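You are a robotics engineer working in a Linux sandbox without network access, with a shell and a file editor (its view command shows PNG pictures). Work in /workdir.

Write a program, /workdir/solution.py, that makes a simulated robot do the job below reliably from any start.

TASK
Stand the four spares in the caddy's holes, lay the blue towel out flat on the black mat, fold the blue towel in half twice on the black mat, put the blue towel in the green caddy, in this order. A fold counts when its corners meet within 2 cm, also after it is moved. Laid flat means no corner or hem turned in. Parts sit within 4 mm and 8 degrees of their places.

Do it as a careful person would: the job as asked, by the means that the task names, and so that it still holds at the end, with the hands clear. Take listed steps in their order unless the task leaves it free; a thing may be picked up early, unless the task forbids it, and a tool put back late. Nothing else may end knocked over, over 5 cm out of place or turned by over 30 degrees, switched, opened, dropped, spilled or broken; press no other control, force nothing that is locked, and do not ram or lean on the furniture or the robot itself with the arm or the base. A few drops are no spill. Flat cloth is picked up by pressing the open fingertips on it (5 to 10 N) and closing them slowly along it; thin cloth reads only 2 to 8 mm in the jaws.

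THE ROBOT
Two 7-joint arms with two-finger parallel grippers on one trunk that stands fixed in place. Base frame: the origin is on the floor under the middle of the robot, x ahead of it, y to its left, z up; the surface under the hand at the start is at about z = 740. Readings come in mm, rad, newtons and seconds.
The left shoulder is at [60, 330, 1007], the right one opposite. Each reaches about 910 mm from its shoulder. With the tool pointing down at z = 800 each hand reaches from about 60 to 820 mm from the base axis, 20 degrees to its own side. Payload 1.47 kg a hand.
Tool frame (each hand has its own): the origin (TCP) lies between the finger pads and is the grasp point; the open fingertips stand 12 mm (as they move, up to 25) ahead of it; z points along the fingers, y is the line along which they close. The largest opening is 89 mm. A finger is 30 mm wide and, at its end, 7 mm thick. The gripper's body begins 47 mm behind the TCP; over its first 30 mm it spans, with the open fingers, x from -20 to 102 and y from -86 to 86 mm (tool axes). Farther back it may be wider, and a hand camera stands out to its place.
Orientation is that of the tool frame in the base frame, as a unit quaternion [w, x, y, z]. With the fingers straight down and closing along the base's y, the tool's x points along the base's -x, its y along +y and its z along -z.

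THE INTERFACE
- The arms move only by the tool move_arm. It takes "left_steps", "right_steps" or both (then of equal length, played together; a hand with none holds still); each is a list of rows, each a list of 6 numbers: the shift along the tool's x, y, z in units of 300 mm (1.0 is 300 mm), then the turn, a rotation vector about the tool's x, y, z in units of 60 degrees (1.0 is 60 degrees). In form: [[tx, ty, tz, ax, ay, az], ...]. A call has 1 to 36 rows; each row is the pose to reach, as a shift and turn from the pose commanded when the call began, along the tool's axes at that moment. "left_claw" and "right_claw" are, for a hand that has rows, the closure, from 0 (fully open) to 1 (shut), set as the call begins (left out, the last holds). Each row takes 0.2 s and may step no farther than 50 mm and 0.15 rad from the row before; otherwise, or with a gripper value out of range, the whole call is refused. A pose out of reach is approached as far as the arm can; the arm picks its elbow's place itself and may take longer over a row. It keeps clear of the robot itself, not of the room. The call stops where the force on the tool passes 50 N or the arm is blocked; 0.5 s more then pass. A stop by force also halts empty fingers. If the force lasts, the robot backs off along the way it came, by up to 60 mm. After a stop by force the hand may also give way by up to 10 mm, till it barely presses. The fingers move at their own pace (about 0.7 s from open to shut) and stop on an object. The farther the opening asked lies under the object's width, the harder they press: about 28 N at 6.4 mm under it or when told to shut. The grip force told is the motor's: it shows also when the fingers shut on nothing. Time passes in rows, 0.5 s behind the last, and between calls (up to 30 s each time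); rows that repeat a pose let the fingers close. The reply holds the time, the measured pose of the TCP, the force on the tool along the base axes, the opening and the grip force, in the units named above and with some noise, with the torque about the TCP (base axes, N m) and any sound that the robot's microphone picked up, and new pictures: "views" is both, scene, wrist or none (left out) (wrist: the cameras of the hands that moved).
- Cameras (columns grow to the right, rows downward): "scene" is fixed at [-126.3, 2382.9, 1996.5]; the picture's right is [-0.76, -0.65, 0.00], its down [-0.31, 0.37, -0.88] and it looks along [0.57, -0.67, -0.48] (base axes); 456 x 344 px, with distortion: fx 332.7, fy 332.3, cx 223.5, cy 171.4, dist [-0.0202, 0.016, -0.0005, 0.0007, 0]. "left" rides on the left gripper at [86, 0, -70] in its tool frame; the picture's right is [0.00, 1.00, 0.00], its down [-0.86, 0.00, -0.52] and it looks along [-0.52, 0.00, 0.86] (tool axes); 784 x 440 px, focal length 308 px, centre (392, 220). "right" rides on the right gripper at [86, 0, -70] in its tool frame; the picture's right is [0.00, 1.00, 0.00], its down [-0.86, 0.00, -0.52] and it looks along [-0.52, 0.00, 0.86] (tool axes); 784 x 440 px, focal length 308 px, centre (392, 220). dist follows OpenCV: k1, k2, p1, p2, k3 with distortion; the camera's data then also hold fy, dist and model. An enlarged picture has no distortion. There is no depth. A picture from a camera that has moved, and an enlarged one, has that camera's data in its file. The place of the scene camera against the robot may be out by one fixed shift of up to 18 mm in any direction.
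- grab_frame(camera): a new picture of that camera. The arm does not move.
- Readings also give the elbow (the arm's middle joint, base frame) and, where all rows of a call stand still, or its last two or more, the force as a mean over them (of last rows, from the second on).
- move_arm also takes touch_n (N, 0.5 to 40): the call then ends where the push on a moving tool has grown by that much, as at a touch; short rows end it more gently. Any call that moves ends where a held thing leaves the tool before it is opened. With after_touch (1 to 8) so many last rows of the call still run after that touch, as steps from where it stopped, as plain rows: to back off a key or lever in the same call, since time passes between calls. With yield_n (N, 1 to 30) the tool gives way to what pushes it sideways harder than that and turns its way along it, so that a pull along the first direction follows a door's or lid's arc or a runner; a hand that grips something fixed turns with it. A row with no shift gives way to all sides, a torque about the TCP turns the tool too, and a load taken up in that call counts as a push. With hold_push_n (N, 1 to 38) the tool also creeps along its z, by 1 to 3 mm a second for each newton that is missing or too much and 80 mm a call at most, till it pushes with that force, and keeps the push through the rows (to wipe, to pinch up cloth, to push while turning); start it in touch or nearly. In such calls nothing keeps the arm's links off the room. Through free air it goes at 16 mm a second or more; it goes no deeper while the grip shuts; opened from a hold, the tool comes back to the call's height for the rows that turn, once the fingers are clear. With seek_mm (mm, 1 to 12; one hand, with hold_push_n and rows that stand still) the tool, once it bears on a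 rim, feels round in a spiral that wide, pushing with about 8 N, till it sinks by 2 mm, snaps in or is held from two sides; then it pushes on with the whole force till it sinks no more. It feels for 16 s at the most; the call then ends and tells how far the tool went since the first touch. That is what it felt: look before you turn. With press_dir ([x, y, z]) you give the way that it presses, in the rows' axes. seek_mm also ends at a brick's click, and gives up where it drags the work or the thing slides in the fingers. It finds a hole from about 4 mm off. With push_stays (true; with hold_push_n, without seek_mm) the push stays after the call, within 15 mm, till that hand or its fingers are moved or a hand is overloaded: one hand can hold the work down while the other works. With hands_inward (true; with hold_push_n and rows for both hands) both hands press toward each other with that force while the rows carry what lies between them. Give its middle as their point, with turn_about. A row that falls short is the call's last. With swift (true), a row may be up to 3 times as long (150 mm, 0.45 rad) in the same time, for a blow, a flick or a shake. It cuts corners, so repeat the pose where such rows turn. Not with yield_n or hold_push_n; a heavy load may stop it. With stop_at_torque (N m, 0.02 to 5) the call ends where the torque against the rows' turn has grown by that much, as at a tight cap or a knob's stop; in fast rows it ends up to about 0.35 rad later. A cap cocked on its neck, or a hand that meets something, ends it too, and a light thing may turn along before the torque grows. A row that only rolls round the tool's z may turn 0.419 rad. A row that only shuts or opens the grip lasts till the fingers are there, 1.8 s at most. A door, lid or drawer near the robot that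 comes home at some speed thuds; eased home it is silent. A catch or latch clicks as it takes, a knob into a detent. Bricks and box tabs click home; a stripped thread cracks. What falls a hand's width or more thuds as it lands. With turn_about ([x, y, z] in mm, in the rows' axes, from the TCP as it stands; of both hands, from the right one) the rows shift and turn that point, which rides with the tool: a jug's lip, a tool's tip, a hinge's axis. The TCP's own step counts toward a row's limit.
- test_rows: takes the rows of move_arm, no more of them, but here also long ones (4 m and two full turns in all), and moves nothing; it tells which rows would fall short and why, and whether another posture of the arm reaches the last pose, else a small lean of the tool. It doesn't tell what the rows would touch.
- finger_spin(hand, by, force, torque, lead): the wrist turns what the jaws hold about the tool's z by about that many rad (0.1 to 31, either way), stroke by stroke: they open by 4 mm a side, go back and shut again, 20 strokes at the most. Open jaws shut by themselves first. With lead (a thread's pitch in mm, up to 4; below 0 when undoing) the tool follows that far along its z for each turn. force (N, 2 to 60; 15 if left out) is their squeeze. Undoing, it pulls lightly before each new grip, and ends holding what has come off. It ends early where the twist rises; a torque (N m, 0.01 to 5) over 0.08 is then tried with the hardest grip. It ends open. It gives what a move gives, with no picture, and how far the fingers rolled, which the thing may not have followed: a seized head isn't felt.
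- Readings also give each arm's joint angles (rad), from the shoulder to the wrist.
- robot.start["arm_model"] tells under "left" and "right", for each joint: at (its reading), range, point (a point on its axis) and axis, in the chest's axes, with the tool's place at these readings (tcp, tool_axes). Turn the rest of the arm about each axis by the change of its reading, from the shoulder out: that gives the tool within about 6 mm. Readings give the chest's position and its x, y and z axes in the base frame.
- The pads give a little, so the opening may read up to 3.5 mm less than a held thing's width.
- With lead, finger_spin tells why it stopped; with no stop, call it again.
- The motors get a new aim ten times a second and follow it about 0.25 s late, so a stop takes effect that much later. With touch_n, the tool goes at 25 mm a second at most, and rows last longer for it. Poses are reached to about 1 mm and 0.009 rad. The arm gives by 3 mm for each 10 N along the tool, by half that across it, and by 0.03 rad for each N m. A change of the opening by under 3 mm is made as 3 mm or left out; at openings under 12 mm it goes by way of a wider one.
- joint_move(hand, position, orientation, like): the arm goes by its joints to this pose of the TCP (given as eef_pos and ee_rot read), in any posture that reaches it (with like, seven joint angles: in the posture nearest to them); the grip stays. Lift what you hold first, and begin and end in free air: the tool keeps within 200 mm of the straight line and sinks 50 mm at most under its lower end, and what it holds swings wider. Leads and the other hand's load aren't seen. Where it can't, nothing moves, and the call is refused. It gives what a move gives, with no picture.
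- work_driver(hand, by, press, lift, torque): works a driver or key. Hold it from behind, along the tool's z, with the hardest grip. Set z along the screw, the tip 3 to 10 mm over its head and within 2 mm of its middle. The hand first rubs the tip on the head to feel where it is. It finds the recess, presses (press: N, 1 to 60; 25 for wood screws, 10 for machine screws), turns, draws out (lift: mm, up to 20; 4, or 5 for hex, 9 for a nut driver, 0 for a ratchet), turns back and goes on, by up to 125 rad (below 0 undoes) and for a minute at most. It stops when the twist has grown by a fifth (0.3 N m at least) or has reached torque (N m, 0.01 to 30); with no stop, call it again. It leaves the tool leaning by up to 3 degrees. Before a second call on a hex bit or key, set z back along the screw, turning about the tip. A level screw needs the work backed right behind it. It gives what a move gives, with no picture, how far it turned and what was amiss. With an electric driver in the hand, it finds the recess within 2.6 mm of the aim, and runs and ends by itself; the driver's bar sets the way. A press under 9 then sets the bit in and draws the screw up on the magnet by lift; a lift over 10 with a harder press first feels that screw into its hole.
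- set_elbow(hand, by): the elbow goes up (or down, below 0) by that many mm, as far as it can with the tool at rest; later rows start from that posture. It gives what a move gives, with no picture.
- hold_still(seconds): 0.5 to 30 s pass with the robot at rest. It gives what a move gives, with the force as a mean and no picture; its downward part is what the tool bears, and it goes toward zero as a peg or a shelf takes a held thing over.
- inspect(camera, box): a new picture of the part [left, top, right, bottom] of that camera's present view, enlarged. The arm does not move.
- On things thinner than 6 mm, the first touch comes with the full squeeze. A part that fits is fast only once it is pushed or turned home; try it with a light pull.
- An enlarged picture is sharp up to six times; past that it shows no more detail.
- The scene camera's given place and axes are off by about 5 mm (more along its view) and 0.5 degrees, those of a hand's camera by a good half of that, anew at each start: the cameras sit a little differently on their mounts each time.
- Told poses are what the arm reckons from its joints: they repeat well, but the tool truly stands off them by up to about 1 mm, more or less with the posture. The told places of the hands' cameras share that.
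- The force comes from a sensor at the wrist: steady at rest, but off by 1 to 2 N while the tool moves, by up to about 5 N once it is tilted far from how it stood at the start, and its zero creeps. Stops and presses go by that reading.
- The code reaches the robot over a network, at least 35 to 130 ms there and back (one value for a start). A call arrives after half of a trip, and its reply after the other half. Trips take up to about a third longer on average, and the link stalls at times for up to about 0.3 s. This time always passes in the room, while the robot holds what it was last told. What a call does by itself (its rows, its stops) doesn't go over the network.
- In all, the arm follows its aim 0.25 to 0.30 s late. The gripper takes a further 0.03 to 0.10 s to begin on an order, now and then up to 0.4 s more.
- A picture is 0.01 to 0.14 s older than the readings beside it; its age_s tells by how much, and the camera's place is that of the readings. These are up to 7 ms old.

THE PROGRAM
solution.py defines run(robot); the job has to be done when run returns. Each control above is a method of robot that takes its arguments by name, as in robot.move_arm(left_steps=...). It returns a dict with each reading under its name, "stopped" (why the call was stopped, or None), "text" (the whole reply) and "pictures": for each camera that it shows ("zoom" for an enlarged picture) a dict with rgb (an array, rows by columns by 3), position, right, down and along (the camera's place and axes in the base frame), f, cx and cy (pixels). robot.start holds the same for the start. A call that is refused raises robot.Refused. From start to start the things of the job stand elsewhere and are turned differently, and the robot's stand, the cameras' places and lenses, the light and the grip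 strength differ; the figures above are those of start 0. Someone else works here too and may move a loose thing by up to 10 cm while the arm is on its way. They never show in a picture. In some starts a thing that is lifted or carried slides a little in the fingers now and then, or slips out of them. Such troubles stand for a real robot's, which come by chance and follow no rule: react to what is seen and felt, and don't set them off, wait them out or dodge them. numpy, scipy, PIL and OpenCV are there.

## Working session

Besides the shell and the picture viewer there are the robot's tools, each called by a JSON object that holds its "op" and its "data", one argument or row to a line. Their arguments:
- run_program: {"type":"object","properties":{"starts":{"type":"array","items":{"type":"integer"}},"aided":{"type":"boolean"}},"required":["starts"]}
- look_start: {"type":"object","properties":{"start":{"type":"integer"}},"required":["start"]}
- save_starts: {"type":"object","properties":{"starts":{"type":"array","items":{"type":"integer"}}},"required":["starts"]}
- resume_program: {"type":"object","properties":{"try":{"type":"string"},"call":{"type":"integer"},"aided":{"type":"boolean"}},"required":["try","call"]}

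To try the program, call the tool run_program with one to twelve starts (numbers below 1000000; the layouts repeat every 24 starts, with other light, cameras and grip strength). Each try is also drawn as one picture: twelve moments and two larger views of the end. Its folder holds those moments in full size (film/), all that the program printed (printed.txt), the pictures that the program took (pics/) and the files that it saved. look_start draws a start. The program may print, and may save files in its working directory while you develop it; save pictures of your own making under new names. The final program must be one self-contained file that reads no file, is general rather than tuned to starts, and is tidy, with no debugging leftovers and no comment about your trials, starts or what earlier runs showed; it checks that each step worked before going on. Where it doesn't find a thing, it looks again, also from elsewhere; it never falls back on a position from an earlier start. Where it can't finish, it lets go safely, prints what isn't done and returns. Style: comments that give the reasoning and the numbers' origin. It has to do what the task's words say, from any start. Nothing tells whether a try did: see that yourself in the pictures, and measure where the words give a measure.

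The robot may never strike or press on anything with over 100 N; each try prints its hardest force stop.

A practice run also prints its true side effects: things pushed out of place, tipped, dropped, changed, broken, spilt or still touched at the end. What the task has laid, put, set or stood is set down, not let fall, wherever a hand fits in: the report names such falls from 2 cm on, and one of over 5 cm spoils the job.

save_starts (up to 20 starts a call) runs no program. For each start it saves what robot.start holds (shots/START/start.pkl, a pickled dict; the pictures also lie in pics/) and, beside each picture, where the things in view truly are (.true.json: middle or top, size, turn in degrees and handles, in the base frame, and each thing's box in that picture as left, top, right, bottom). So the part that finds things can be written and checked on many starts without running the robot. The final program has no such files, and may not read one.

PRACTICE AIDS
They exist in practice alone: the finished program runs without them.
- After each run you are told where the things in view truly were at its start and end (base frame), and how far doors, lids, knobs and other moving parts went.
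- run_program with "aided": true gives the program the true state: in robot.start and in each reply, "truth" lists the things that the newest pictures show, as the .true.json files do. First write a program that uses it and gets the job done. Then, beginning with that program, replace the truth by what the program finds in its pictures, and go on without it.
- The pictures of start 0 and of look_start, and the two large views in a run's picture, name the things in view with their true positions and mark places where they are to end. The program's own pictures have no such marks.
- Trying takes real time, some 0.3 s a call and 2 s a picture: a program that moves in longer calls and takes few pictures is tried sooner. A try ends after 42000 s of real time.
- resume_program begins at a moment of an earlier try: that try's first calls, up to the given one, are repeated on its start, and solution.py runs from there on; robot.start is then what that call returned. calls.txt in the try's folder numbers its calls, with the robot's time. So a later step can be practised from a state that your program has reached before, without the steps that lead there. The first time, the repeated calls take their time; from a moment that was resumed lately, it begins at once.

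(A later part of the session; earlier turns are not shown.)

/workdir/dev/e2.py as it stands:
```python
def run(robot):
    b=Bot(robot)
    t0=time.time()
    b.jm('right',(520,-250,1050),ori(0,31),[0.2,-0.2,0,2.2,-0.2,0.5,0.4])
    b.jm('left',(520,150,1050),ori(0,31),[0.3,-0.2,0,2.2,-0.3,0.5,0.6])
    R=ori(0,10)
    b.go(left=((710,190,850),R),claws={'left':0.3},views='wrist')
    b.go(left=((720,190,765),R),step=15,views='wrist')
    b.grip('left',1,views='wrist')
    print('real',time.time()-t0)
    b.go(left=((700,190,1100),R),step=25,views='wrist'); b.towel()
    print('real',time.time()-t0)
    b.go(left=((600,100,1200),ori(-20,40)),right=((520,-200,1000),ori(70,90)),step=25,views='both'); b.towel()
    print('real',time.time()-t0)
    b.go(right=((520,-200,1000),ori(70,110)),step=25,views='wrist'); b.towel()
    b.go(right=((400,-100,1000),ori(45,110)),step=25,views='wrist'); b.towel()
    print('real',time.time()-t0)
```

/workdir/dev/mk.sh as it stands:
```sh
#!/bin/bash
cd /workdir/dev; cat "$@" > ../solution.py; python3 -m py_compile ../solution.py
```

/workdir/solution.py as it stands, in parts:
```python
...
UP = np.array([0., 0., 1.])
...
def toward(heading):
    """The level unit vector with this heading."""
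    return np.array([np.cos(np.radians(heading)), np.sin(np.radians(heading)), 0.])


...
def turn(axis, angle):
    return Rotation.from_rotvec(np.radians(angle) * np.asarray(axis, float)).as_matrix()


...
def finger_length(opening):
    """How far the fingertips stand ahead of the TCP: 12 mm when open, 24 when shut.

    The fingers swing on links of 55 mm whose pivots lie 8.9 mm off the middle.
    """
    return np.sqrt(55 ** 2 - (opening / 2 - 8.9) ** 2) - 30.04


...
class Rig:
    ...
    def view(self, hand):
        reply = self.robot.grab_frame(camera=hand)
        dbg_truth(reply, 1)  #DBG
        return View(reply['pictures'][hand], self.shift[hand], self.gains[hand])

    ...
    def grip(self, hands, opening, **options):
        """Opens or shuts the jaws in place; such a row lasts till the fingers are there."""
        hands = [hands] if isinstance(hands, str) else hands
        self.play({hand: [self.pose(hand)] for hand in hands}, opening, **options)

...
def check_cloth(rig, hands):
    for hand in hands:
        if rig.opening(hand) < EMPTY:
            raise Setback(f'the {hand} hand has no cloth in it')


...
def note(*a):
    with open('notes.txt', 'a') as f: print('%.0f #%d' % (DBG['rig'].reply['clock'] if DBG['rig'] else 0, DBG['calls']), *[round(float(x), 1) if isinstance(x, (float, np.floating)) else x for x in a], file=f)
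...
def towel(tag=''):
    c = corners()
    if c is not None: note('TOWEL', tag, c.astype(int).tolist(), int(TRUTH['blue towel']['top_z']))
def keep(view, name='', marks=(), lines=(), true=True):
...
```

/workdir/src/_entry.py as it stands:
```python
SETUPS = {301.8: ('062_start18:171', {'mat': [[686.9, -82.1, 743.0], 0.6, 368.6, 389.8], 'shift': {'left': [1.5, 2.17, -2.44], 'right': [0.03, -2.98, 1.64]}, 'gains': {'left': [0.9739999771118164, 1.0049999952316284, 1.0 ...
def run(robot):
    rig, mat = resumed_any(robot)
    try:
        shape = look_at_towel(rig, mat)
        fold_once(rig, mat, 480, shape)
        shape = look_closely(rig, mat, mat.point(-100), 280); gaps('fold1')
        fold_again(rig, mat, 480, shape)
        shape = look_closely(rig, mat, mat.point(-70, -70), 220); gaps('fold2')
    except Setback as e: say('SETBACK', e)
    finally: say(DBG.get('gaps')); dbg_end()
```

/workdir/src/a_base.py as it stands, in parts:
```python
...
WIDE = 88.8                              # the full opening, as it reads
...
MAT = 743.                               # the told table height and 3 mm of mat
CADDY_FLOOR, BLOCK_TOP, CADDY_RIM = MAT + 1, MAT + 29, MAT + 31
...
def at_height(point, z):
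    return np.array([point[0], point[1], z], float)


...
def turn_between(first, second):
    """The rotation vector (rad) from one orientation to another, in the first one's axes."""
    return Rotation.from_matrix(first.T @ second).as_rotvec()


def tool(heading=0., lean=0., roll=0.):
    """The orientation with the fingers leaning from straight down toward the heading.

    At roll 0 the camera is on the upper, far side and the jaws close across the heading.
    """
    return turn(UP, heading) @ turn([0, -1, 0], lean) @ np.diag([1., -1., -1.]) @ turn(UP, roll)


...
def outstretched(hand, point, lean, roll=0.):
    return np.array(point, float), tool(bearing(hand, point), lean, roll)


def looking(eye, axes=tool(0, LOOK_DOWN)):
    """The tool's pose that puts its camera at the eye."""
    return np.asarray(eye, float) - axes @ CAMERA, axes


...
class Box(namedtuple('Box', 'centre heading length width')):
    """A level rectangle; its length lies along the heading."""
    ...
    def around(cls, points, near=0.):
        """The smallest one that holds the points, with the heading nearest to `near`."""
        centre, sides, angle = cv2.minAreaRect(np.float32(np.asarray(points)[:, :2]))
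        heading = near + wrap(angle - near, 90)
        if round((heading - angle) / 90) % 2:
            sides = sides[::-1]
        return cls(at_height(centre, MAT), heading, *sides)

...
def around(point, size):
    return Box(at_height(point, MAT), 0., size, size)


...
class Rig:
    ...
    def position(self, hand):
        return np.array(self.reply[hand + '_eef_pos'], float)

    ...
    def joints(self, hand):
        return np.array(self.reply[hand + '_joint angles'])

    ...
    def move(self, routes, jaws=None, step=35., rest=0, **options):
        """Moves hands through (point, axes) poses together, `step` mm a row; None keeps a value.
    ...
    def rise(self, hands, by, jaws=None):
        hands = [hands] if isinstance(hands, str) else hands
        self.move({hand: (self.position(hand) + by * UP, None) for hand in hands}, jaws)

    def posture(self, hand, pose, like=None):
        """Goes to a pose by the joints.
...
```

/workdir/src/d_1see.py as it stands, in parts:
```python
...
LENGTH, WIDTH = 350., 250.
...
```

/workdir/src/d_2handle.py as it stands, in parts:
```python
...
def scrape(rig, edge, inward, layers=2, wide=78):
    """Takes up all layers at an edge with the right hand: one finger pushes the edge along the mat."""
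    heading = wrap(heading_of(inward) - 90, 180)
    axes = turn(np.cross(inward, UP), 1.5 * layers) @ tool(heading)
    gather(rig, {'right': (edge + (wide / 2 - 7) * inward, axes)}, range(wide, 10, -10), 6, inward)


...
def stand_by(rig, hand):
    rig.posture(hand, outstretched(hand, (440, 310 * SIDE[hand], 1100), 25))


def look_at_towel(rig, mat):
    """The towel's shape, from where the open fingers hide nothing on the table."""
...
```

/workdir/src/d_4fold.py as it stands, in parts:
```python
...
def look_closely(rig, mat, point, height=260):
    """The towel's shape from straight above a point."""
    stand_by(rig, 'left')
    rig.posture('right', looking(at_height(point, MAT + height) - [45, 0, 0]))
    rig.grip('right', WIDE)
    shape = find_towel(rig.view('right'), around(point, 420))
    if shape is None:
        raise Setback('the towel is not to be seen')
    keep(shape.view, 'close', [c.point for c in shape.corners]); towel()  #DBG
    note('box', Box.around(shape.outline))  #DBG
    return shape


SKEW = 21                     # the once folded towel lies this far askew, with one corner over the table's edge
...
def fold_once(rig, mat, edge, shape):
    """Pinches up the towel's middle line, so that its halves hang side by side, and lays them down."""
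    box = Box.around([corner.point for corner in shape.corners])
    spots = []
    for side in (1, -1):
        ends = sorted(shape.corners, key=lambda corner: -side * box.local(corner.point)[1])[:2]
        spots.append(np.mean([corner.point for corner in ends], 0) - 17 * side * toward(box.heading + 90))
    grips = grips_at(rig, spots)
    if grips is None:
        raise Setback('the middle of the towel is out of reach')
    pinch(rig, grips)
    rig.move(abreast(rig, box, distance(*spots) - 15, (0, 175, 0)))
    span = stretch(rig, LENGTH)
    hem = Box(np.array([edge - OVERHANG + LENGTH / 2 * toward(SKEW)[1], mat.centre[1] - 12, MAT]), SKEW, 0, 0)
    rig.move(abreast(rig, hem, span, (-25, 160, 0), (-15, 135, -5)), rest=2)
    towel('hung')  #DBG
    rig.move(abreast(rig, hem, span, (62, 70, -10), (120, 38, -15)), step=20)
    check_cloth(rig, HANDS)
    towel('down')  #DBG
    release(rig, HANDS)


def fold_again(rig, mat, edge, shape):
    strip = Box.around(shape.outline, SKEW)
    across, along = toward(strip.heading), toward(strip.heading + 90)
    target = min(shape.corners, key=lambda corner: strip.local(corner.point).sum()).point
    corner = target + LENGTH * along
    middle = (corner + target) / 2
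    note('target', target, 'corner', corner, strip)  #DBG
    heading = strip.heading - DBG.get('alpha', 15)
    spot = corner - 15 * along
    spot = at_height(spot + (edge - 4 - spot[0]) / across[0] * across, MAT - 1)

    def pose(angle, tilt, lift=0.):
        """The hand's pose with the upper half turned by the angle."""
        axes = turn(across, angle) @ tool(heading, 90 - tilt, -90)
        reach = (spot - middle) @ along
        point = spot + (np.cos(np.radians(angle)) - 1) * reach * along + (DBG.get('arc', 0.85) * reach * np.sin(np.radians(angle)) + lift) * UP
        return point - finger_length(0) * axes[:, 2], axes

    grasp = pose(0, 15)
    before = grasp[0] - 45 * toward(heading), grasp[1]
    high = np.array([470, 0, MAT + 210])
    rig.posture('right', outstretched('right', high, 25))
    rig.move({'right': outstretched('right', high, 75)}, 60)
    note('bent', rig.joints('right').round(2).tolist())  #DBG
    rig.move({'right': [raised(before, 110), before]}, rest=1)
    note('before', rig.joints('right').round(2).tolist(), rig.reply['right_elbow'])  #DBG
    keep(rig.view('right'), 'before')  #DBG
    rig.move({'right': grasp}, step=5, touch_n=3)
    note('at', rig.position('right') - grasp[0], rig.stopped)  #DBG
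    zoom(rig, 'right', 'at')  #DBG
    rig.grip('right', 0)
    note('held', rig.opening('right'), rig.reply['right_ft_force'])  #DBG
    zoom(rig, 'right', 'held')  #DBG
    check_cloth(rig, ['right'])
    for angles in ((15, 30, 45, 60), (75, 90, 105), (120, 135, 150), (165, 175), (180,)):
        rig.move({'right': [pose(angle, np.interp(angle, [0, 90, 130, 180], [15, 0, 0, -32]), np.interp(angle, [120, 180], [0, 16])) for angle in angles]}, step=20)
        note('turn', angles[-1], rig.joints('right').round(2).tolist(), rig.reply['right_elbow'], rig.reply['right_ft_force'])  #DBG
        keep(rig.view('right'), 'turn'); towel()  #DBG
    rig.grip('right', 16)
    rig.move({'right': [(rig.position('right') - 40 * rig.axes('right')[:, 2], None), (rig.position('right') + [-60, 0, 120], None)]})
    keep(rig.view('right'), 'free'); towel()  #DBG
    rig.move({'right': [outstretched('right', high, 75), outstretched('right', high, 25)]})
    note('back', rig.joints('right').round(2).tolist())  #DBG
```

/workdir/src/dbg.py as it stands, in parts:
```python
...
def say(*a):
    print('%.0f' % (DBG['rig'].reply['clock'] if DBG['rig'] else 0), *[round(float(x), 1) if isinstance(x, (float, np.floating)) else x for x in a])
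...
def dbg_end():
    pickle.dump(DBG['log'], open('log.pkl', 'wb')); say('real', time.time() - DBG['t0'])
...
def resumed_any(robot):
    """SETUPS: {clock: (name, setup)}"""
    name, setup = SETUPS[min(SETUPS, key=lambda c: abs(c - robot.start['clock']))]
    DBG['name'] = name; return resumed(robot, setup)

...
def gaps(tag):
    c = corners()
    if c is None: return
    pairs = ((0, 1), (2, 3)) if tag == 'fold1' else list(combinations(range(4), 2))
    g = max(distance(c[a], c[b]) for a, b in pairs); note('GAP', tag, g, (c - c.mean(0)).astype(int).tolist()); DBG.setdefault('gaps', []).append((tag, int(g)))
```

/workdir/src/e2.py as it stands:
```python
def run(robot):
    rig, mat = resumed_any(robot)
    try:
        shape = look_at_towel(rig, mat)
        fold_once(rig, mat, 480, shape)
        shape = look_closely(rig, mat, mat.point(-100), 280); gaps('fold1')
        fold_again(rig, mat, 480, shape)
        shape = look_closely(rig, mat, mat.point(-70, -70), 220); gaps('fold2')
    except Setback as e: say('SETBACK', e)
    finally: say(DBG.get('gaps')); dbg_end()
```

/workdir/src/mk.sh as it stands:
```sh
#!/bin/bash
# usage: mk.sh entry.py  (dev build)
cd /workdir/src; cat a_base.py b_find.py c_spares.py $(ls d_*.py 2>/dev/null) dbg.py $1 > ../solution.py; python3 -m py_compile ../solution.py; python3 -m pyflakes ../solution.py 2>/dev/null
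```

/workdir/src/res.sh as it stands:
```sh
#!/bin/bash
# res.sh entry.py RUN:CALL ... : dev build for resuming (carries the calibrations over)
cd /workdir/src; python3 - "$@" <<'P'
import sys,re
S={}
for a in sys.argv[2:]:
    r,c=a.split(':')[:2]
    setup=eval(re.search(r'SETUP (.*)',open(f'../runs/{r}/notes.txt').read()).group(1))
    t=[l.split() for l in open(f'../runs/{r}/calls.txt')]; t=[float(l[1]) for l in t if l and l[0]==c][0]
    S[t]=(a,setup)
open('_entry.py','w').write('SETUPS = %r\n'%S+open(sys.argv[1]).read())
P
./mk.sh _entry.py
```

View /workdir/runs/065_start18/film.png

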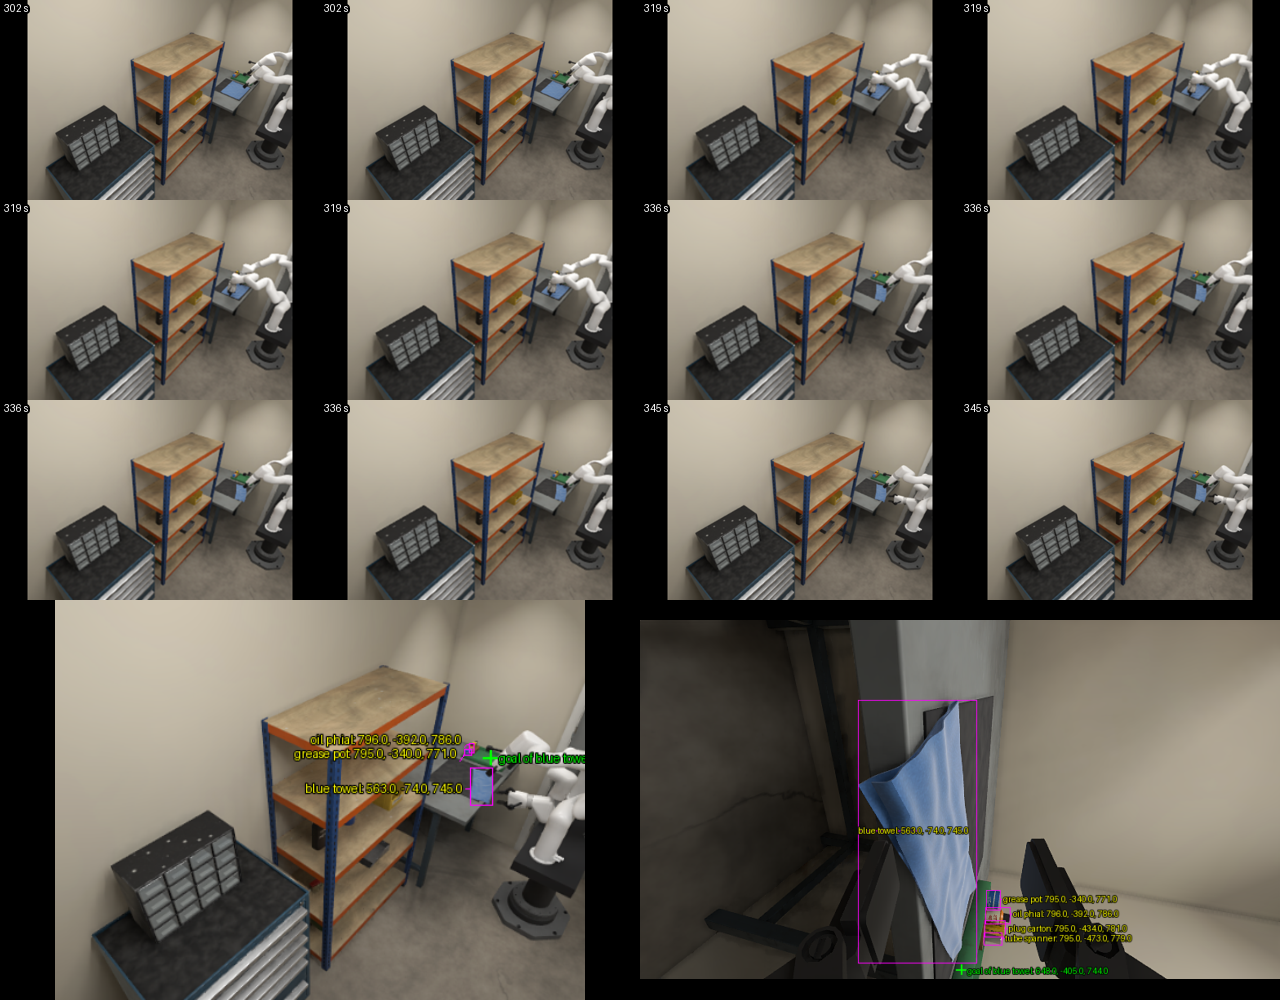

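```bash
cd /workdir/src; cat > e3.py <<'P'
def run(robot):
    rig, mat = resumed_any(robot)
    try:
        rig.reply = robot.hold_still(seconds=0.5)
        stand_by(rig, 'left')
        high = np.array([470, 0, MAT + 210])
        rig.posture('right', outstretched('right', high, 25))
        rig.move({'right': outstretched('right', high, 75)}, 60)
        for h, tilt in ((7, 15), (22, 15), (35, 15), (7, 30), (22, 30)):
            axes = tool(h, 90 - tilt, -90)
            o, A = rig.pose('right')
            rows = [np.r_[A.T @ (np.array(p) - o) / 300, np.degrees(turn_between(A, axes)) / 60].tolist() for p in ((408, 46, 858), (408, 46, 748), (452, 50, 748))]
            print(h, tilt, robot.test_rows(right_steps=rows)['text'][:600])
        axes = tool(7, 75, -90)
        for p in ((408, 46, 858), (408, 46, 800)):
            rig.move({'right': (np.array(p, float), axes)}, touch_n=30, step=45)
            print(rig.position('right'), rig.joints('right').round(2).tolist(), rig.reply['right_elbow'], rig.reply['text'][:300])
    except Setback as e: say('SETBACK', e)
P
./res.sh e3.py 062_start18:171
```

```text
(no output)
```

{"op": "resume_program", "data": {
  "try": "062_start18",
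  "call": 171,
  "aided": true
}}

```text
start 18: the program ran to its end; ended at 316 s after 11 calls; force stops 0; side effects: none; picture: runs/066_start18/film.png
truly, at the start (base frame, mm): grease pot middle [747.0, -139.0, 770.0], turned -97.0 degrees; oil phial middle [660.0, -145.0, 785.0], turned -76.0 degrees; plug carton middle [686.0, -212.0, 780.0], turned -85.0 degrees; tube spanner middle [609.0, -142.0, 778.0], turned -120.0 degrees; blue towel middle [727.0, 218.0, 759.0], its own corners [[699.0, 221.0, 741.0], [672.0, 152.0, 765.0], [665.0, 182.0, 772.0], [830.0, 277.0, 741.0]], 23% lying open; black mat top [690.0, -85.0, 743.0], turned -90.0 degrees; green caddy top [648.0, -405.0, 744.0], turned -90.0 degrees; green caddy middle [675.0, -405.0, 757.0], turned -90.0 degrees
truly, at the end (base frame, mm): grease pot middle [795.0, -340.0, 771.0], turned -107.0 degrees; oil phial middle [796.0, -392.0, 786.0], turned -84.0 degrees; plug carton middle [795.0, -434.0, 781.0], turned -89.0 degrees; tube spanner middle [795.0, -473.0, 779.0], turned -150.0 degrees; blue towel middle [642.0, -83.0, 744.0], its own corners [[772.0, 92.0, 744.0], [519.0, 97.0, 744.0], [513.0, -259.0, 744.0], [768.0, -262.0, 750.0]], 100% lying open; black mat top [690.0, -85.0, 743.0], turned -90.0 degrees; green caddy top [648.0, -405.0, 744.0], turned -90.0 degrees
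7 15 right hand would fall short: row 2, 3 (row 2: the arm would meet the robot's body; short by 46.0 mm and 0.0 rad; another posture of the arm reaches the last pose)
22 15 right hand would fall short: row 2 (row 2: the arm would meet the robot's body; short by 49.0 mm and 0.0 rad; another posture of the arm reaches the last pose)
35 15 every row is in reach
7 30 every row is in reach
22 30 every row is in reach
[408.5  46.7 857.4] [1.41, 0.79, -0.09, 2.23, 1.26, -1.21, -1.68] [103.9, -89.0, 1177.0] clock: 313.2
left_eef_pos: [440.3, 310.1, 1100.2]
left_ee_rot: [0.005, 0.976, -0.026, 0.217]
left_ft_force: [-1.6, -1.4, -1.5]
left_ft_torque: [0.17, -0.32, 0.09]
left_opening: 41.9
left_grip_force: 0.0
left_joint angles: [0.054, -0.679, 0.0, 2.405, -0.002, 0.977, 0.0]
left_elbow: [-83.0, 337.7, 126
[408.6  46.2 800.1] [1.4, 0.97, -0.09, 2.15, 1.23, -1.24, -1.57] [110.1, -63.1, 1130.0] clock: 316.1
left_eef_pos: [440.3, 310.1, 1100.3]
left_ee_rot: [0.005, 0.976, -0.026, 0.217]
left_ft_force: [-1.5, -1.3, -1.5]
left_ft_torque: [0.16, -0.29, 0.08]
left_opening: 41.9
left_grip_force: 0.1
left_joint angles: [0.054, -0.681, 0.0, 2.405, -0.002, 0.977, 0.0]
left_elbow: [-83.0, 337.7, 126
```

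```bash
cd /workdir/src; python3 - <<'P'
s=open('d_4fold.py').read()
a=s.index('    def pose(angle')
s=s[:a]+'''    def pose(angle, lift=0., opening=0., back=0.):
        """The hand's pose with the upper half turned by the angle; the finger under it is at the spot."""
        axes = turn(across, angle) @ tool(heading, np.interp(angle, [0, 90, 130, 180], [61, 90, 90, 122]), -90)
        reach = (spot - middle) @ along
        point = spot + (np.cos(np.radians(angle)) - 1) * reach * along + (DBG.get('arc', 0.85) * reach * np.sin(np.radians(angle)) + lift) * UP
        return point - axes @ [0, -opening / 2, finger_length(opening)] - back * toward(heading), axes

    high = np.array([470, 0, MAT + 210])
    rig.posture('right', outstretched('right', high, 25))
    rig.move({'right': outstretched('right', high, 65)}, 75)
    note('bent', rig.joints('right').round(2).tolist(), pose(0)[1][:, 1])  #DBG
    rig.move({'right': [pose(0, 60, 75, 42), pose(0, -40, 75, 42)]}, rest=1)
    note('before', rig.joints('right').round(2).tolist(), rig.reply['right_elbow'])  #DBG
    keep(rig.view('right'), 'before')  #DBG
    rig.move({'right': [pose(0, -40, 75), pose(0, 0, 75)]}, step=5, touch_n=4)
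    note('at', rig.position('right') - pose(0, 0, 75)[0], rig.stopped)  #DBG
    keep(rig.view('right'), 'at')  #DBG
    for opening in (50, 25, 0):
        rig.move({'right': pose(0, 0, opening)}, opening, rest=2)
    note('held', rig.opening('right'), rig.reply['right_ft_force'])  #DBG
    keep(rig.view('right'), 'held'); towel()  #DBG
    check_cloth(rig, ['right'])
    for angles in ((15, 30, 45, 60), (75, 90, 105), (120, 135, 150), (165, 175, 180)):
        rig.move({'right': [pose(angle, np.interp(angle, [120, 180], [0, 16])) for angle in angles]}, step=20)
        note('turn', angles[-1], rig.joints('right').round(2).tolist(), rig.reply['right_elbow'], rig.reply['right_ft_force'])  #DBG
        keep(rig.view('right'), 'turn'); towel()  #DBG
    rig.grip('right', 14)
    rig.move({'right': [(rig.position('right') - 40 * rig.axes('right')[:, 2], None), (rig.position('right') + [-60, 0, 120], None)]})
    keep(rig.view('right'), 'free'); towel()  #DBG
    rig.move({'right': [outstretched('right', high, 65), outstretched('right', high, 25)]})
    note('back', rig.joints('right').round(2).tolist())  #DBG
'''
s=s.replace("mat.centre[1] - 12, MAT","mat.centre[1] - 20, MAT")
open('d_4fold.py','w').write(s)
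P
./res.sh e2.py 062_start18:171; cd ..; python3 -c "
from solution import *
print(tool(7,61,-90))"
```

```text
[[-0.1  0.5  0.9]
 [ 1.   0.1  0.1]
 [ 0.   0.9 -0.5]]
```

{"op": "resume_program", "data": {
  "try": "062_start18",
  "call": 171,
  "aided": true
}}

```text
start 18: the program ran to its end; ended at 376 s after 48 calls; force stops 0; side effects: none; picture: runs/067_start18/film.png
truly, at the start (base frame, mm): grease pot middle [747.0, -139.0, 770.0], turned -97.0 degrees; oil phial middle [660.0, -145.0, 785.0], turned -76.0 degrees; plug carton middle [686.0, -212.0, 780.0], turned -85.0 degrees; tube spanner middle [609.0, -142.0, 778.0], turned -120.0 degrees; blue towel middle [727.0, 218.0, 759.0], its own corners [[699.0, 221.0, 741.0], [672.0, 152.0, 765.0], [665.0, 182.0, 772.0], [830.0, 277.0, 741.0]], 23% lying open; black mat top [690.0, -85.0, 743.0], turned -90.0 degrees; green caddy top [648.0, -405.0, 744.0], turned -90.0 degrees; green caddy middle [675.0, -405.0, 757.0], turned -90.0 degrees
truly, at the end (base frame, mm): grease pot middle [794.0, -340.0, 771.0], turned -106.0 degrees; oil phial middle [795.0, -392.0, 786.0], turned -84.0 degrees; blue towel middle [596.0, -182.0, 748.0], its own corners [[571.0, -290.0, 747.0], [565.0, -292.0, 747.0], [574.0, -267.0, 744.0], [582.0, -268.0, 744.0]], 28% lying open; black mat top [690.0, -85.0, 743.0], turned -90.0 degrees; green caddy top [648.0, -406.0, 744.0], turned -90.0 degrees; green caddy middle [675.0, -406.0, 757.0], turned -90.0 degrees
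376 [('fold1', 8), ('fold2', 29)]
376 real 204.8
```

```bash
cd /workdir/dev; cat ../runs/067_start18/notes.txt | tail -n +9; python3 tc.py 067 . 3 560 1:
```

```text
338 #20 TOWEL  [[455, 63, 718], [458, 65, 726], [575, -267, 744], [582, -268, 744]] 756
338 #20 box Box(centre=array([564.9, -81.2, 743. ]), heading=22.073179244995117, length=137.44342041015625, width=365.8066711425781)
338 #20 GAP fold1 8.8 [[-62, 164, -15], [-59, 166, -7], [57, -165, 11], [64, -166, 11]]
338 #20 target [ 578.3 -274.4  745.5] corner [446.7  50.  745.5] Box(centre=array([564.9, -81.2, 743. ]), heading=22.073179244995117, length=137.44342041015625, width=365.8066711425781)
342 #22 bent [0.67, 0.13, 0.01, 2.7, 0.01, -0.83, -0.01] [0.5 0.1 0.9]
345 #23 before [1.29, 0.95, -0.07, 2.14, 1.13, -0.99, -1.59] [138.9, -73.0, 1134.2]
349 #25 at [-0.5 -0.5  0.2] None
353 #29 held 2.9 [0.7, 0.8, 3.8]
353 #30 TOWEL  [[448, 61, 757], [449, 63, 758], [575, -267, 744], [582, -268, 744]] 758
356 #31 turn 60 [0.79, 0.61, -0.01, 2.6, 0.36, -1.31, -0.48] [209.0, -179.9, 1217.0] [0.3, 1.2, 0.7]
356 #32 TOWEL  [[481, -28, 883], [481, -29, 883], [575, -267, 744], [582, -268, 744]] 883
358 #33 turn 105 [0.31, 0.61, -0.04, 2.65, -0.18, -1.44, 0.27] [262.0, -267.9, 1217.0] [0.5, 1.0, 0.4]
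358 #34 TOWEL  [[533, -157, 900], [532, -157, 898], [575, -267, 744], [582, -268, 744]] 900
360 #35 turn 150 [-0.1, 0.77, -0.01, 2.48, -0.6, -1.34, 0.98] [299.8, -355.9, 1181.2] [0.4, 1.2, 0.5]
360 #36 TOWEL  [[575, -258, 838], [573, -256, 835], [575, -267, 744], [582, -268, 744]] 838
360 #36 swing 60 -355.9 [ 568.1 -241.4  825.4] [ 579.9 -263.3  770.8]
364 #39 turn 180 [0.04, 0.74, -0.29, 2.32, -0.92, -1.06, 1.79] [296.1, -336.0, 1188.1] [-4.4, 3.8, 27.9]
364 #40 TOWEL  [[591, -282, 787], [587, -278, 786], [575, -267, 744], [582, -268, 744]] 787
367 #43 TOWEL  [[571, -290, 747], [565, -292, 747], [574, -267, 744], [582, -268, 744]] 772
372 #44 back [0.55, -0.04, 0.12, 2.3, 0.02, 0.45, -0.02]
376 #48 TOWEL  [[571, -290, 747], [565, -292, 747], [574, -267, 744], [582, -268, 744]] 772
376 #48 box Box(centre=array([ 602.2, -189.5,  743. ]), heading=22.58517837524414, length=148.56936645507812, width=200.9683074951172)
376 #48 GAP fold2 29.6 [[-2, -10, 1], [-8, -12, 1], [1, 12, -1], [9, 11, -1]]
12
```

View /tmp/a.png

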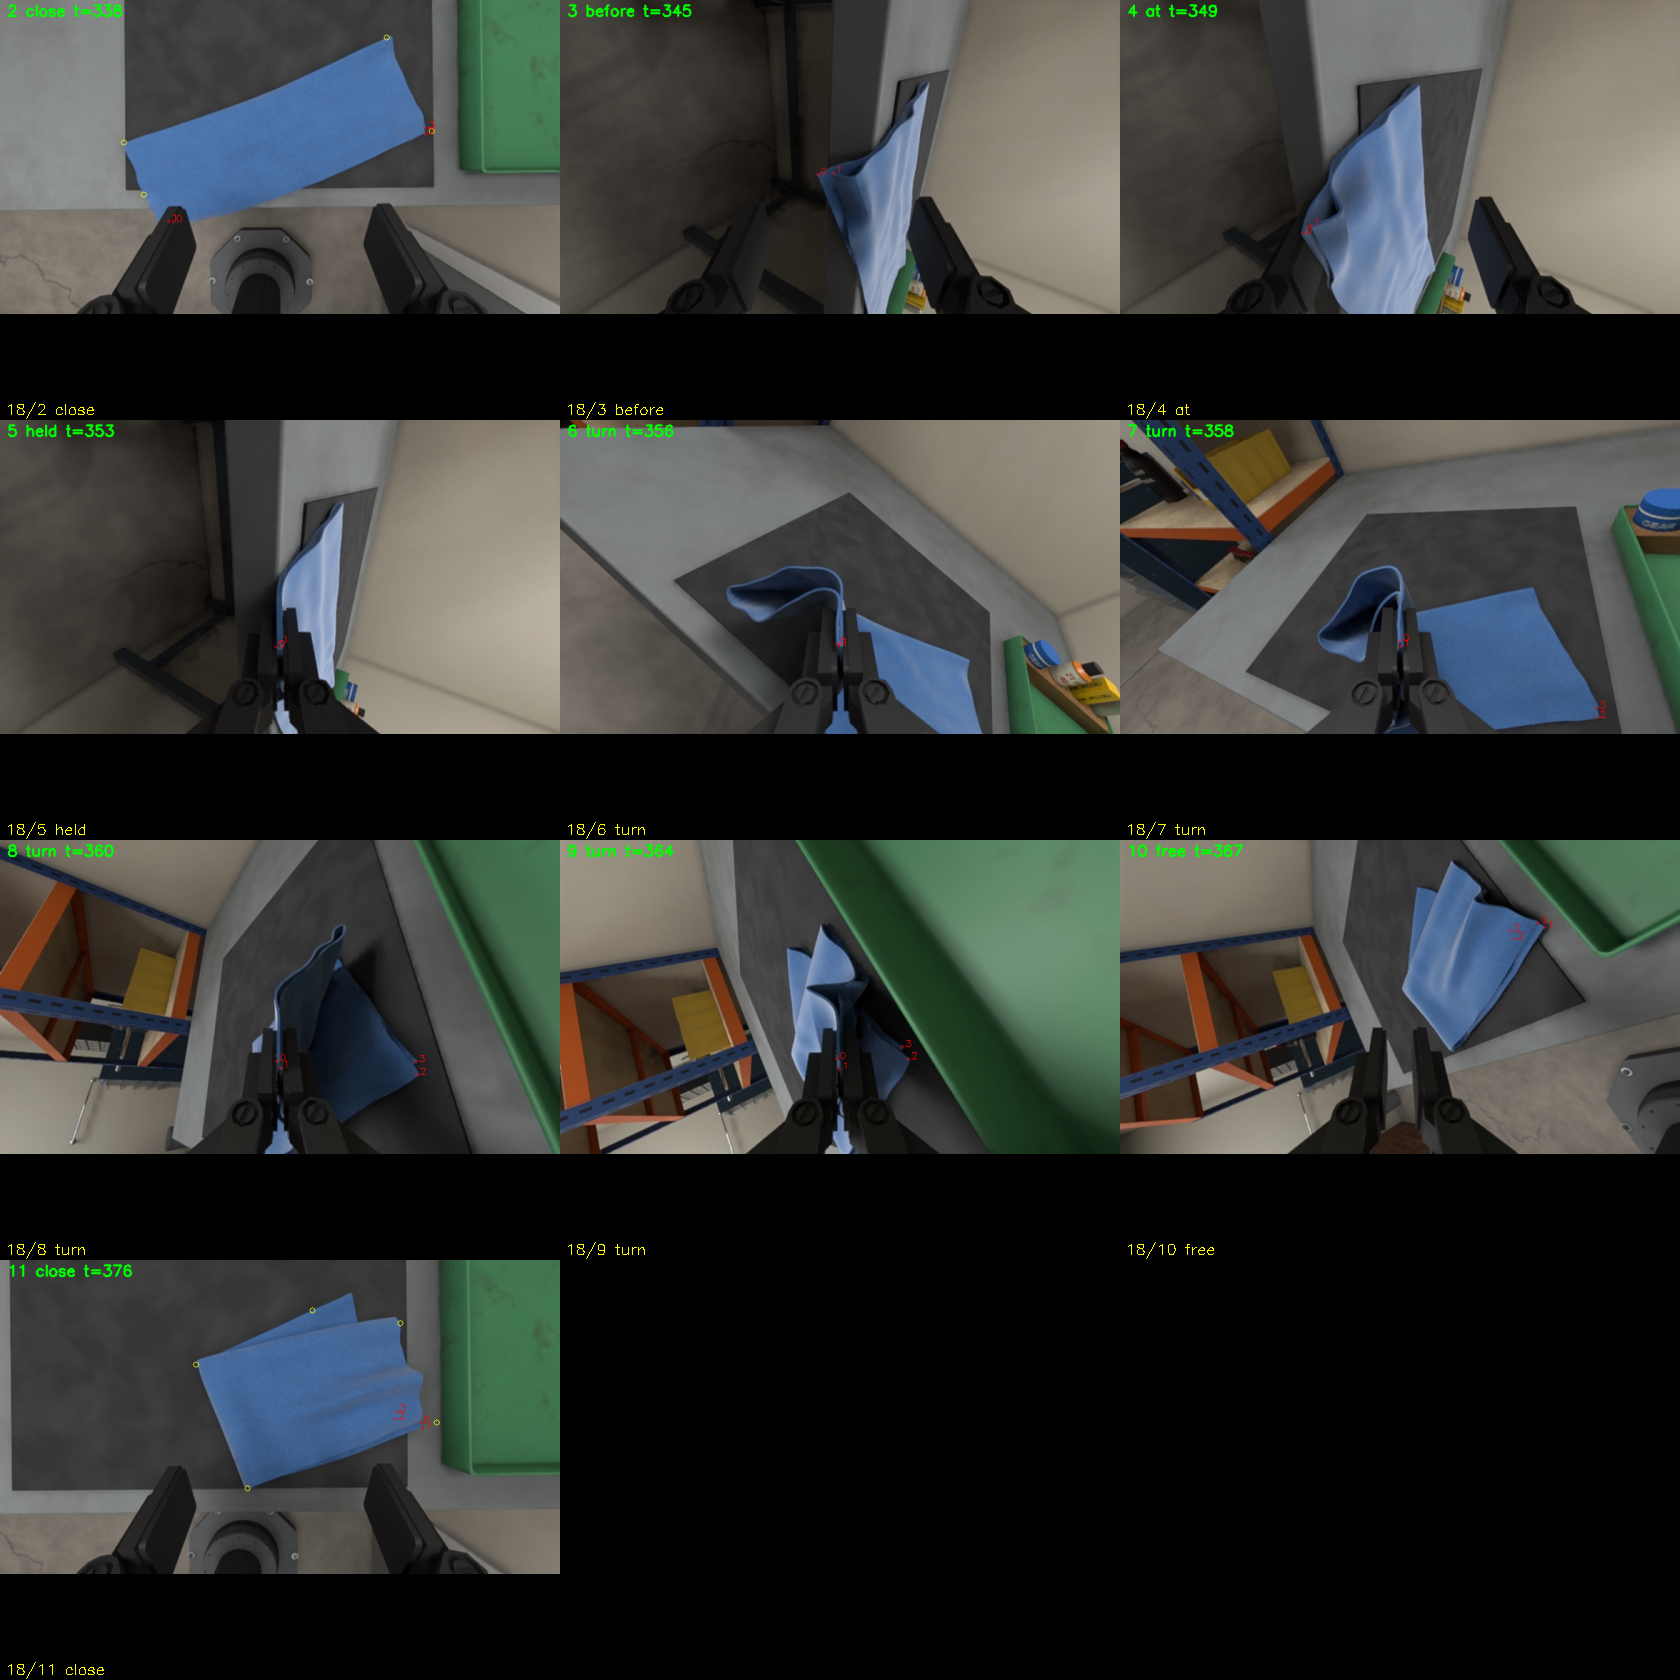

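```bash
cd /workdir/src; python3 - <<'P'
s=open('d_4fold.py').read()
a=s.index('def fold_again(')
s=s[:a]+'''def fold_again(rig, mat, edge, shape):
    strip = Box.around(shape.outline, SKEW)
    across, along = toward(strip.heading), toward(strip.heading + 90)
    heading = strip.heading - 15
    spot = strip.point(0, LENGTH / 2 - 14, MAT - 1)
    spot += (edge - 4 - spot[0]) / across[0] * across
    note('strip', strip, spot)  #DBG

    def pose(angle, lift=0., opening=0., back=0.):
        """The hand's pose with the upper half turned by the angle; the finger under it is at the spot."""
        lean = np.interp(angle, [0, 90, 130, 180], [61, 90, 90, 128])
        roll = np.interp(angle, [0, 140, 180], [0, 140, 162])
        axes = turn(across, roll) @ tool(heading, lean, -90)
        reach = LENGTH / 2 - 14
        point = spot + (np.cos(np.radians(angle)) - 1) * reach * along + (0.85 * reach * np.sin(np.radians(angle)) + lift) * UP
        point += np.interp(angle, [100, 150, 180], [0, DBG.get('lead', 22), 0]) * across
        return point - axes @ [0, -opening / 2, finger_length(opening)] - back * toward(heading), axes

    high = np.array([470, 0, MAT + 210])
    rig.posture('right', outstretched('right', high, 25))
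    rig.move({'right': outstretched('right', high, 65)}, 75)
    rig.move({'right': [pose(0, 60, 75, 42), pose(0, -40, 75, 42)]}, rest=1)
    rig.move({'right': [pose(0, -40, 75), pose(0, 0, 75)]}, step=5, touch_n=4)
    note('at', rig.position('right') - pose(0, 0, 75)[0], rig.stopped)  #DBG
    for opening in (50, 25, 0):
        rig.move({'right': pose(0, 0, opening)}, opening, rest=2)
    note('held', rig.opening('right'), rig.reply['right_ft_force']); towel()  #DBG
    check_cloth(rig, ['right'])
    for angles in ((15, 30, 45, 60, 75, 90, 105), (120, 135, 150, 165, 173, 180)):
        rig.move({'right': [pose(angle, np.interp(angle, [120, 180], [0, 18])) for angle in angles]}, step=20)
        note('turn', angles[-1], rig.joints('right').round(2).tolist(), rig.reply['right_elbow'], rig.reply['right_ft_force'])  #DBG
    keep(rig.view('right'), 'turn'); towel()  #DBG
    rig.grip('right', 14)
    rig.move({'right': [(rig.position('right') - 40 * rig.axes('right')[:, 2], None), (rig.position('right') + [-60, 0, 120], None)]})
    rig.move({'right': [outstretched('right', high, 65), outstretched('right', high, 25)]})


def carry(rig, caddy, shape):
    pile = Box.around(shape.outline, SKEW)
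    side = DBG.get('side', 1)
    inward = -side * toward(pile.heading + 90)
    wide = DBG.get('wide', 68)
    edge = pile.point(DBG.get('off', 0), side * pile.width / 2)
    scrape(rig, edge, inward, 4, wide)
    hanging = pile.width - wide + 7
    rig.move({'right': (at_height(rig.position('right') + hanging * inward, MAT + hanging + 80), None)}, step=20)
    keep(rig.view('right'), 'hung'); towel('hung')  #DBG
    axes = tool(caddy.heading + 90 * side)
    far = caddy.length / 2 - 64 - 24

    def route(*stages):
        return {'right': [(caddy.point(far - back, 0, CADDY_FLOOR + 24 + height), axes) for back, height in stages]}

    rig.move({'right': (None, axes)})
    rig.move(route((20, hanging + 70), (0, hanging + 35)), step=25, rest=3)
    keep(rig.view('right'), 'over'); towel('over')  #DBG
    rig.move(route((0, hanging - 5), (70, hanging / 2 - 10), (hanging + 25, 14)), step=15)
    keep(rig.view('right'), 'down'); towel('down')  #DBG
    rig.grip('right', wide)
    rig.rise('right', 90)
    rig.move({'right': looking(caddy.point(-50, 0, MAT + 230))}, WIDE)
    keep(rig.view('right'), 'in'); towel('in')  #DBG
'''
s=s.replace("looking(at_height(point, MAT + height) - [45, 0, 0])","looking(at_height(point, MAT + height) - [70, 0, 0])")
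open('d_4fold.py','w').write(s)
P
cat > e2.py <<'P'
def run(robot):
    rig, mat = resumed_any(robot)
    try:
        shape = look_at_towel(rig, mat)
        fold_once(rig, mat, 480, shape)
        shape = look_closely(rig, mat, mat.point(-100), 280); gaps('fold1')
        fold_again(rig, mat, 480, shape)
        shape = look_closely(rig, mat, mat.point(-80, -80), 220); gaps('fold2')
        DBG.update(side=1, watch=(48, 28))
        carry(rig, Box(np.array([675, -405, MAT]), 0, 300, 186), shape); gaps('in')
    except Setback as e: say('SETBACK', e)
    finally: say(DBG.get('gaps')); dbg_end()
P
./res.sh e2.py 062_start18:171
```

```text
(no output)
```

{"op": "resume_program", "data": {
  "try": "062_start18",
  "call": 171,
  "aided": true
}}

```text
start 18: the program ran to its end; ended at 412 s after 68 calls; force stops 0; side effects: none; picture: runs/068_start18/film.png
truly, at the start (base frame, mm): grease pot middle [747.0, -139.0, 770.0], turned -97.0 degrees; oil phial middle [660.0, -145.0, 785.0], turned -76.0 degrees; plug carton middle [686.0, -212.0, 780.0], turned -85.0 degrees; tube spanner middle [609.0, -142.0, 778.0], turned -120.0 degrees; blue towel middle [727.0, 218.0, 759.0], its own corners [[699.0, 221.0, 741.0], [672.0, 152.0, 765.0], [665.0, 182.0, 772.0], [830.0, 277.0, 741.0]], 23% lying open; black mat top [690.0, -85.0, 743.0], turned -90.0 degrees; green caddy top [648.0, -405.0, 744.0], turned -90.0 degrees; green caddy middle [675.0, -405.0, 757.0], turned -90.0 degrees
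truly, at the end (base frame, mm): grease pot middle [795.0, -340.0, 771.0], turned -107.0 degrees; oil phial middle [796.0, -392.0, 786.0], turned -84.0 degrees; blue towel middle [630.0, -409.0, 750.0], its own corners [[715.0, -468.0, 758.0], [710.0, -473.0, 757.0], [705.0, -473.0, 745.0], [713.0, -464.0, 745.0]], 24% lying open; black mat top [690.0, -85.0, 743.0], turned -90.0 degrees; green caddy top [648.0, -405.0, 744.0], turned -90.0 degrees; green caddy middle [675.0, -405.0, 757.0], turned -90.0 degrees
412 [('fold1', 8), ('fold2', 18), ('in', 17)]
412 real 376.6
```

```bash
cd /workdir/dev; cat ../runs/068_start18/notes.txt | tail -n +9; python3 tc.py 068 . 3 500 2:
```

```text
336 #19 TOWEL  [[456, 65, 716], [458, 64, 724], [574, -268, 746], [574, -268, 744]] 753
336 #19 box Box(centre=array([564.7, -81.8, 743. ]), heading=21.830032348632812, length=137.00567626953125, width=366.664306640625)
336 #19 GAP fold1 8.3 [[-59, 166, -16], [-57, 165, -8], [58, -166, 13], [58, -166, 11]]
336 #19 strip Box(centre=array([564.7, -81.8, 743. ]), heading=21.830032348632812, length=137.00567626953125, width=366.664306640625) [476.   56.2 742. ]
348 #23 at [-1.2  0.4  0.6] None
351 #26 held 10.4 [0.4, 0.8, 1.6]
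351 #26 TOWEL  [[453, 65, 750], [450, 63, 751], [574, -268, 746], [574, -268, 744]] 758
355 #27 turn 105 [0.33, 0.61, -0.02, 2.64, -0.14, -1.42, 0.27] [260.1, -263.0, 1216.9] [0.2, 1.5, 0.9]
358 #28 turn 180 [-0.08, 0.61, 0.06, 2.51, -0.39, -0.83, 1.14] [269.9, -344.1, 1217.9] [0.2, 0.8, 0.5]
358 #29 TOWEL  [[591, -259, 777], [574, -257, 784], [574, -268, 746], [574, -268, 744]] 784
368 #34 POSTURE right [ 500.1 -162.9  858.7] [0.3, 0.01, 0.0, 2.53, -1.09, 0.17, 1.35] [0.99, 0.01, -0.69, 2.53, -1.08, 0.16, 1.34] [111.9, -312.1, 1300.1]
370 #36 TOWEL  [[581, -271, 760], [571, -275, 755], [573, -268, 746], [573, -268, 744]] 764
370 #36 box Box(centre=array([ 599.8, -170.7,  743. ]), heading=22.920942306518555, length=136.61703491210938, width=190.967529296875)
370 #36 GAP fold2 18.1 [[6, 0, 8], [-3, -4, 3], [-1, 2, -5], [-1, 2, -7]]
379 #42 level 68 r1.2 r1.3 r1.2 r0.5 2.9 [ 572.9 -105.9  763.8]
381 #44 level 58 r0.6 2.9 [ 574.8 -107.4  766. ]
383 #46 level 48 r0.0 3.1 [ 577.2 -113.5  767.6]
383 #47 TOWEL o48 [[580, -270, 760], [571, -273, 756], [573, -268, 746], [573, -268, 744]] 764
386 #49 level 38 r0.1 3.4 [ 579.5 -119.2  768.7]
388 #51 level 28 r-0.3 3.3 [ 581.3 -123.7  769.9]
388 #52 TOWEL o28 [[579, -270, 760], [571, -273, 756], [573, -268, 746], [573, -268, 744]] 772
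390 #54 level 18 r-0.5 3.1 [ 582.9 -126.5  770.6]
394 #57 pinch [7.2]
394 #57 TOWEL pinched [[582, -275, 759], [572, -278, 754], [574, -271, 745], [574, -269, 744]] 814
396 #59 TOWEL hung [[588, -306, 802], [574, -288, 803], [576, -265, 802], [576, -259, 796]] 957
402 #62 TOWEL over [[759, -466, 779], [740, -473, 781], [720, -466, 781], [714, -462, 774]] 936
406 #64 TOWEL down [[714, -468, 758], [709, -473, 758], [705, -473, 745], [713, -464, 745]] 787
412 #68 TOWEL in [[715, -468, 758], [710, -473, 757], [705, -473, 745], [713, -464, 745]] 769
412 #68 GAP in 17.1 [[4, 1, 6], [0, -3, 5], [-5, -3, -6], [2, 5, -6]]
9
```

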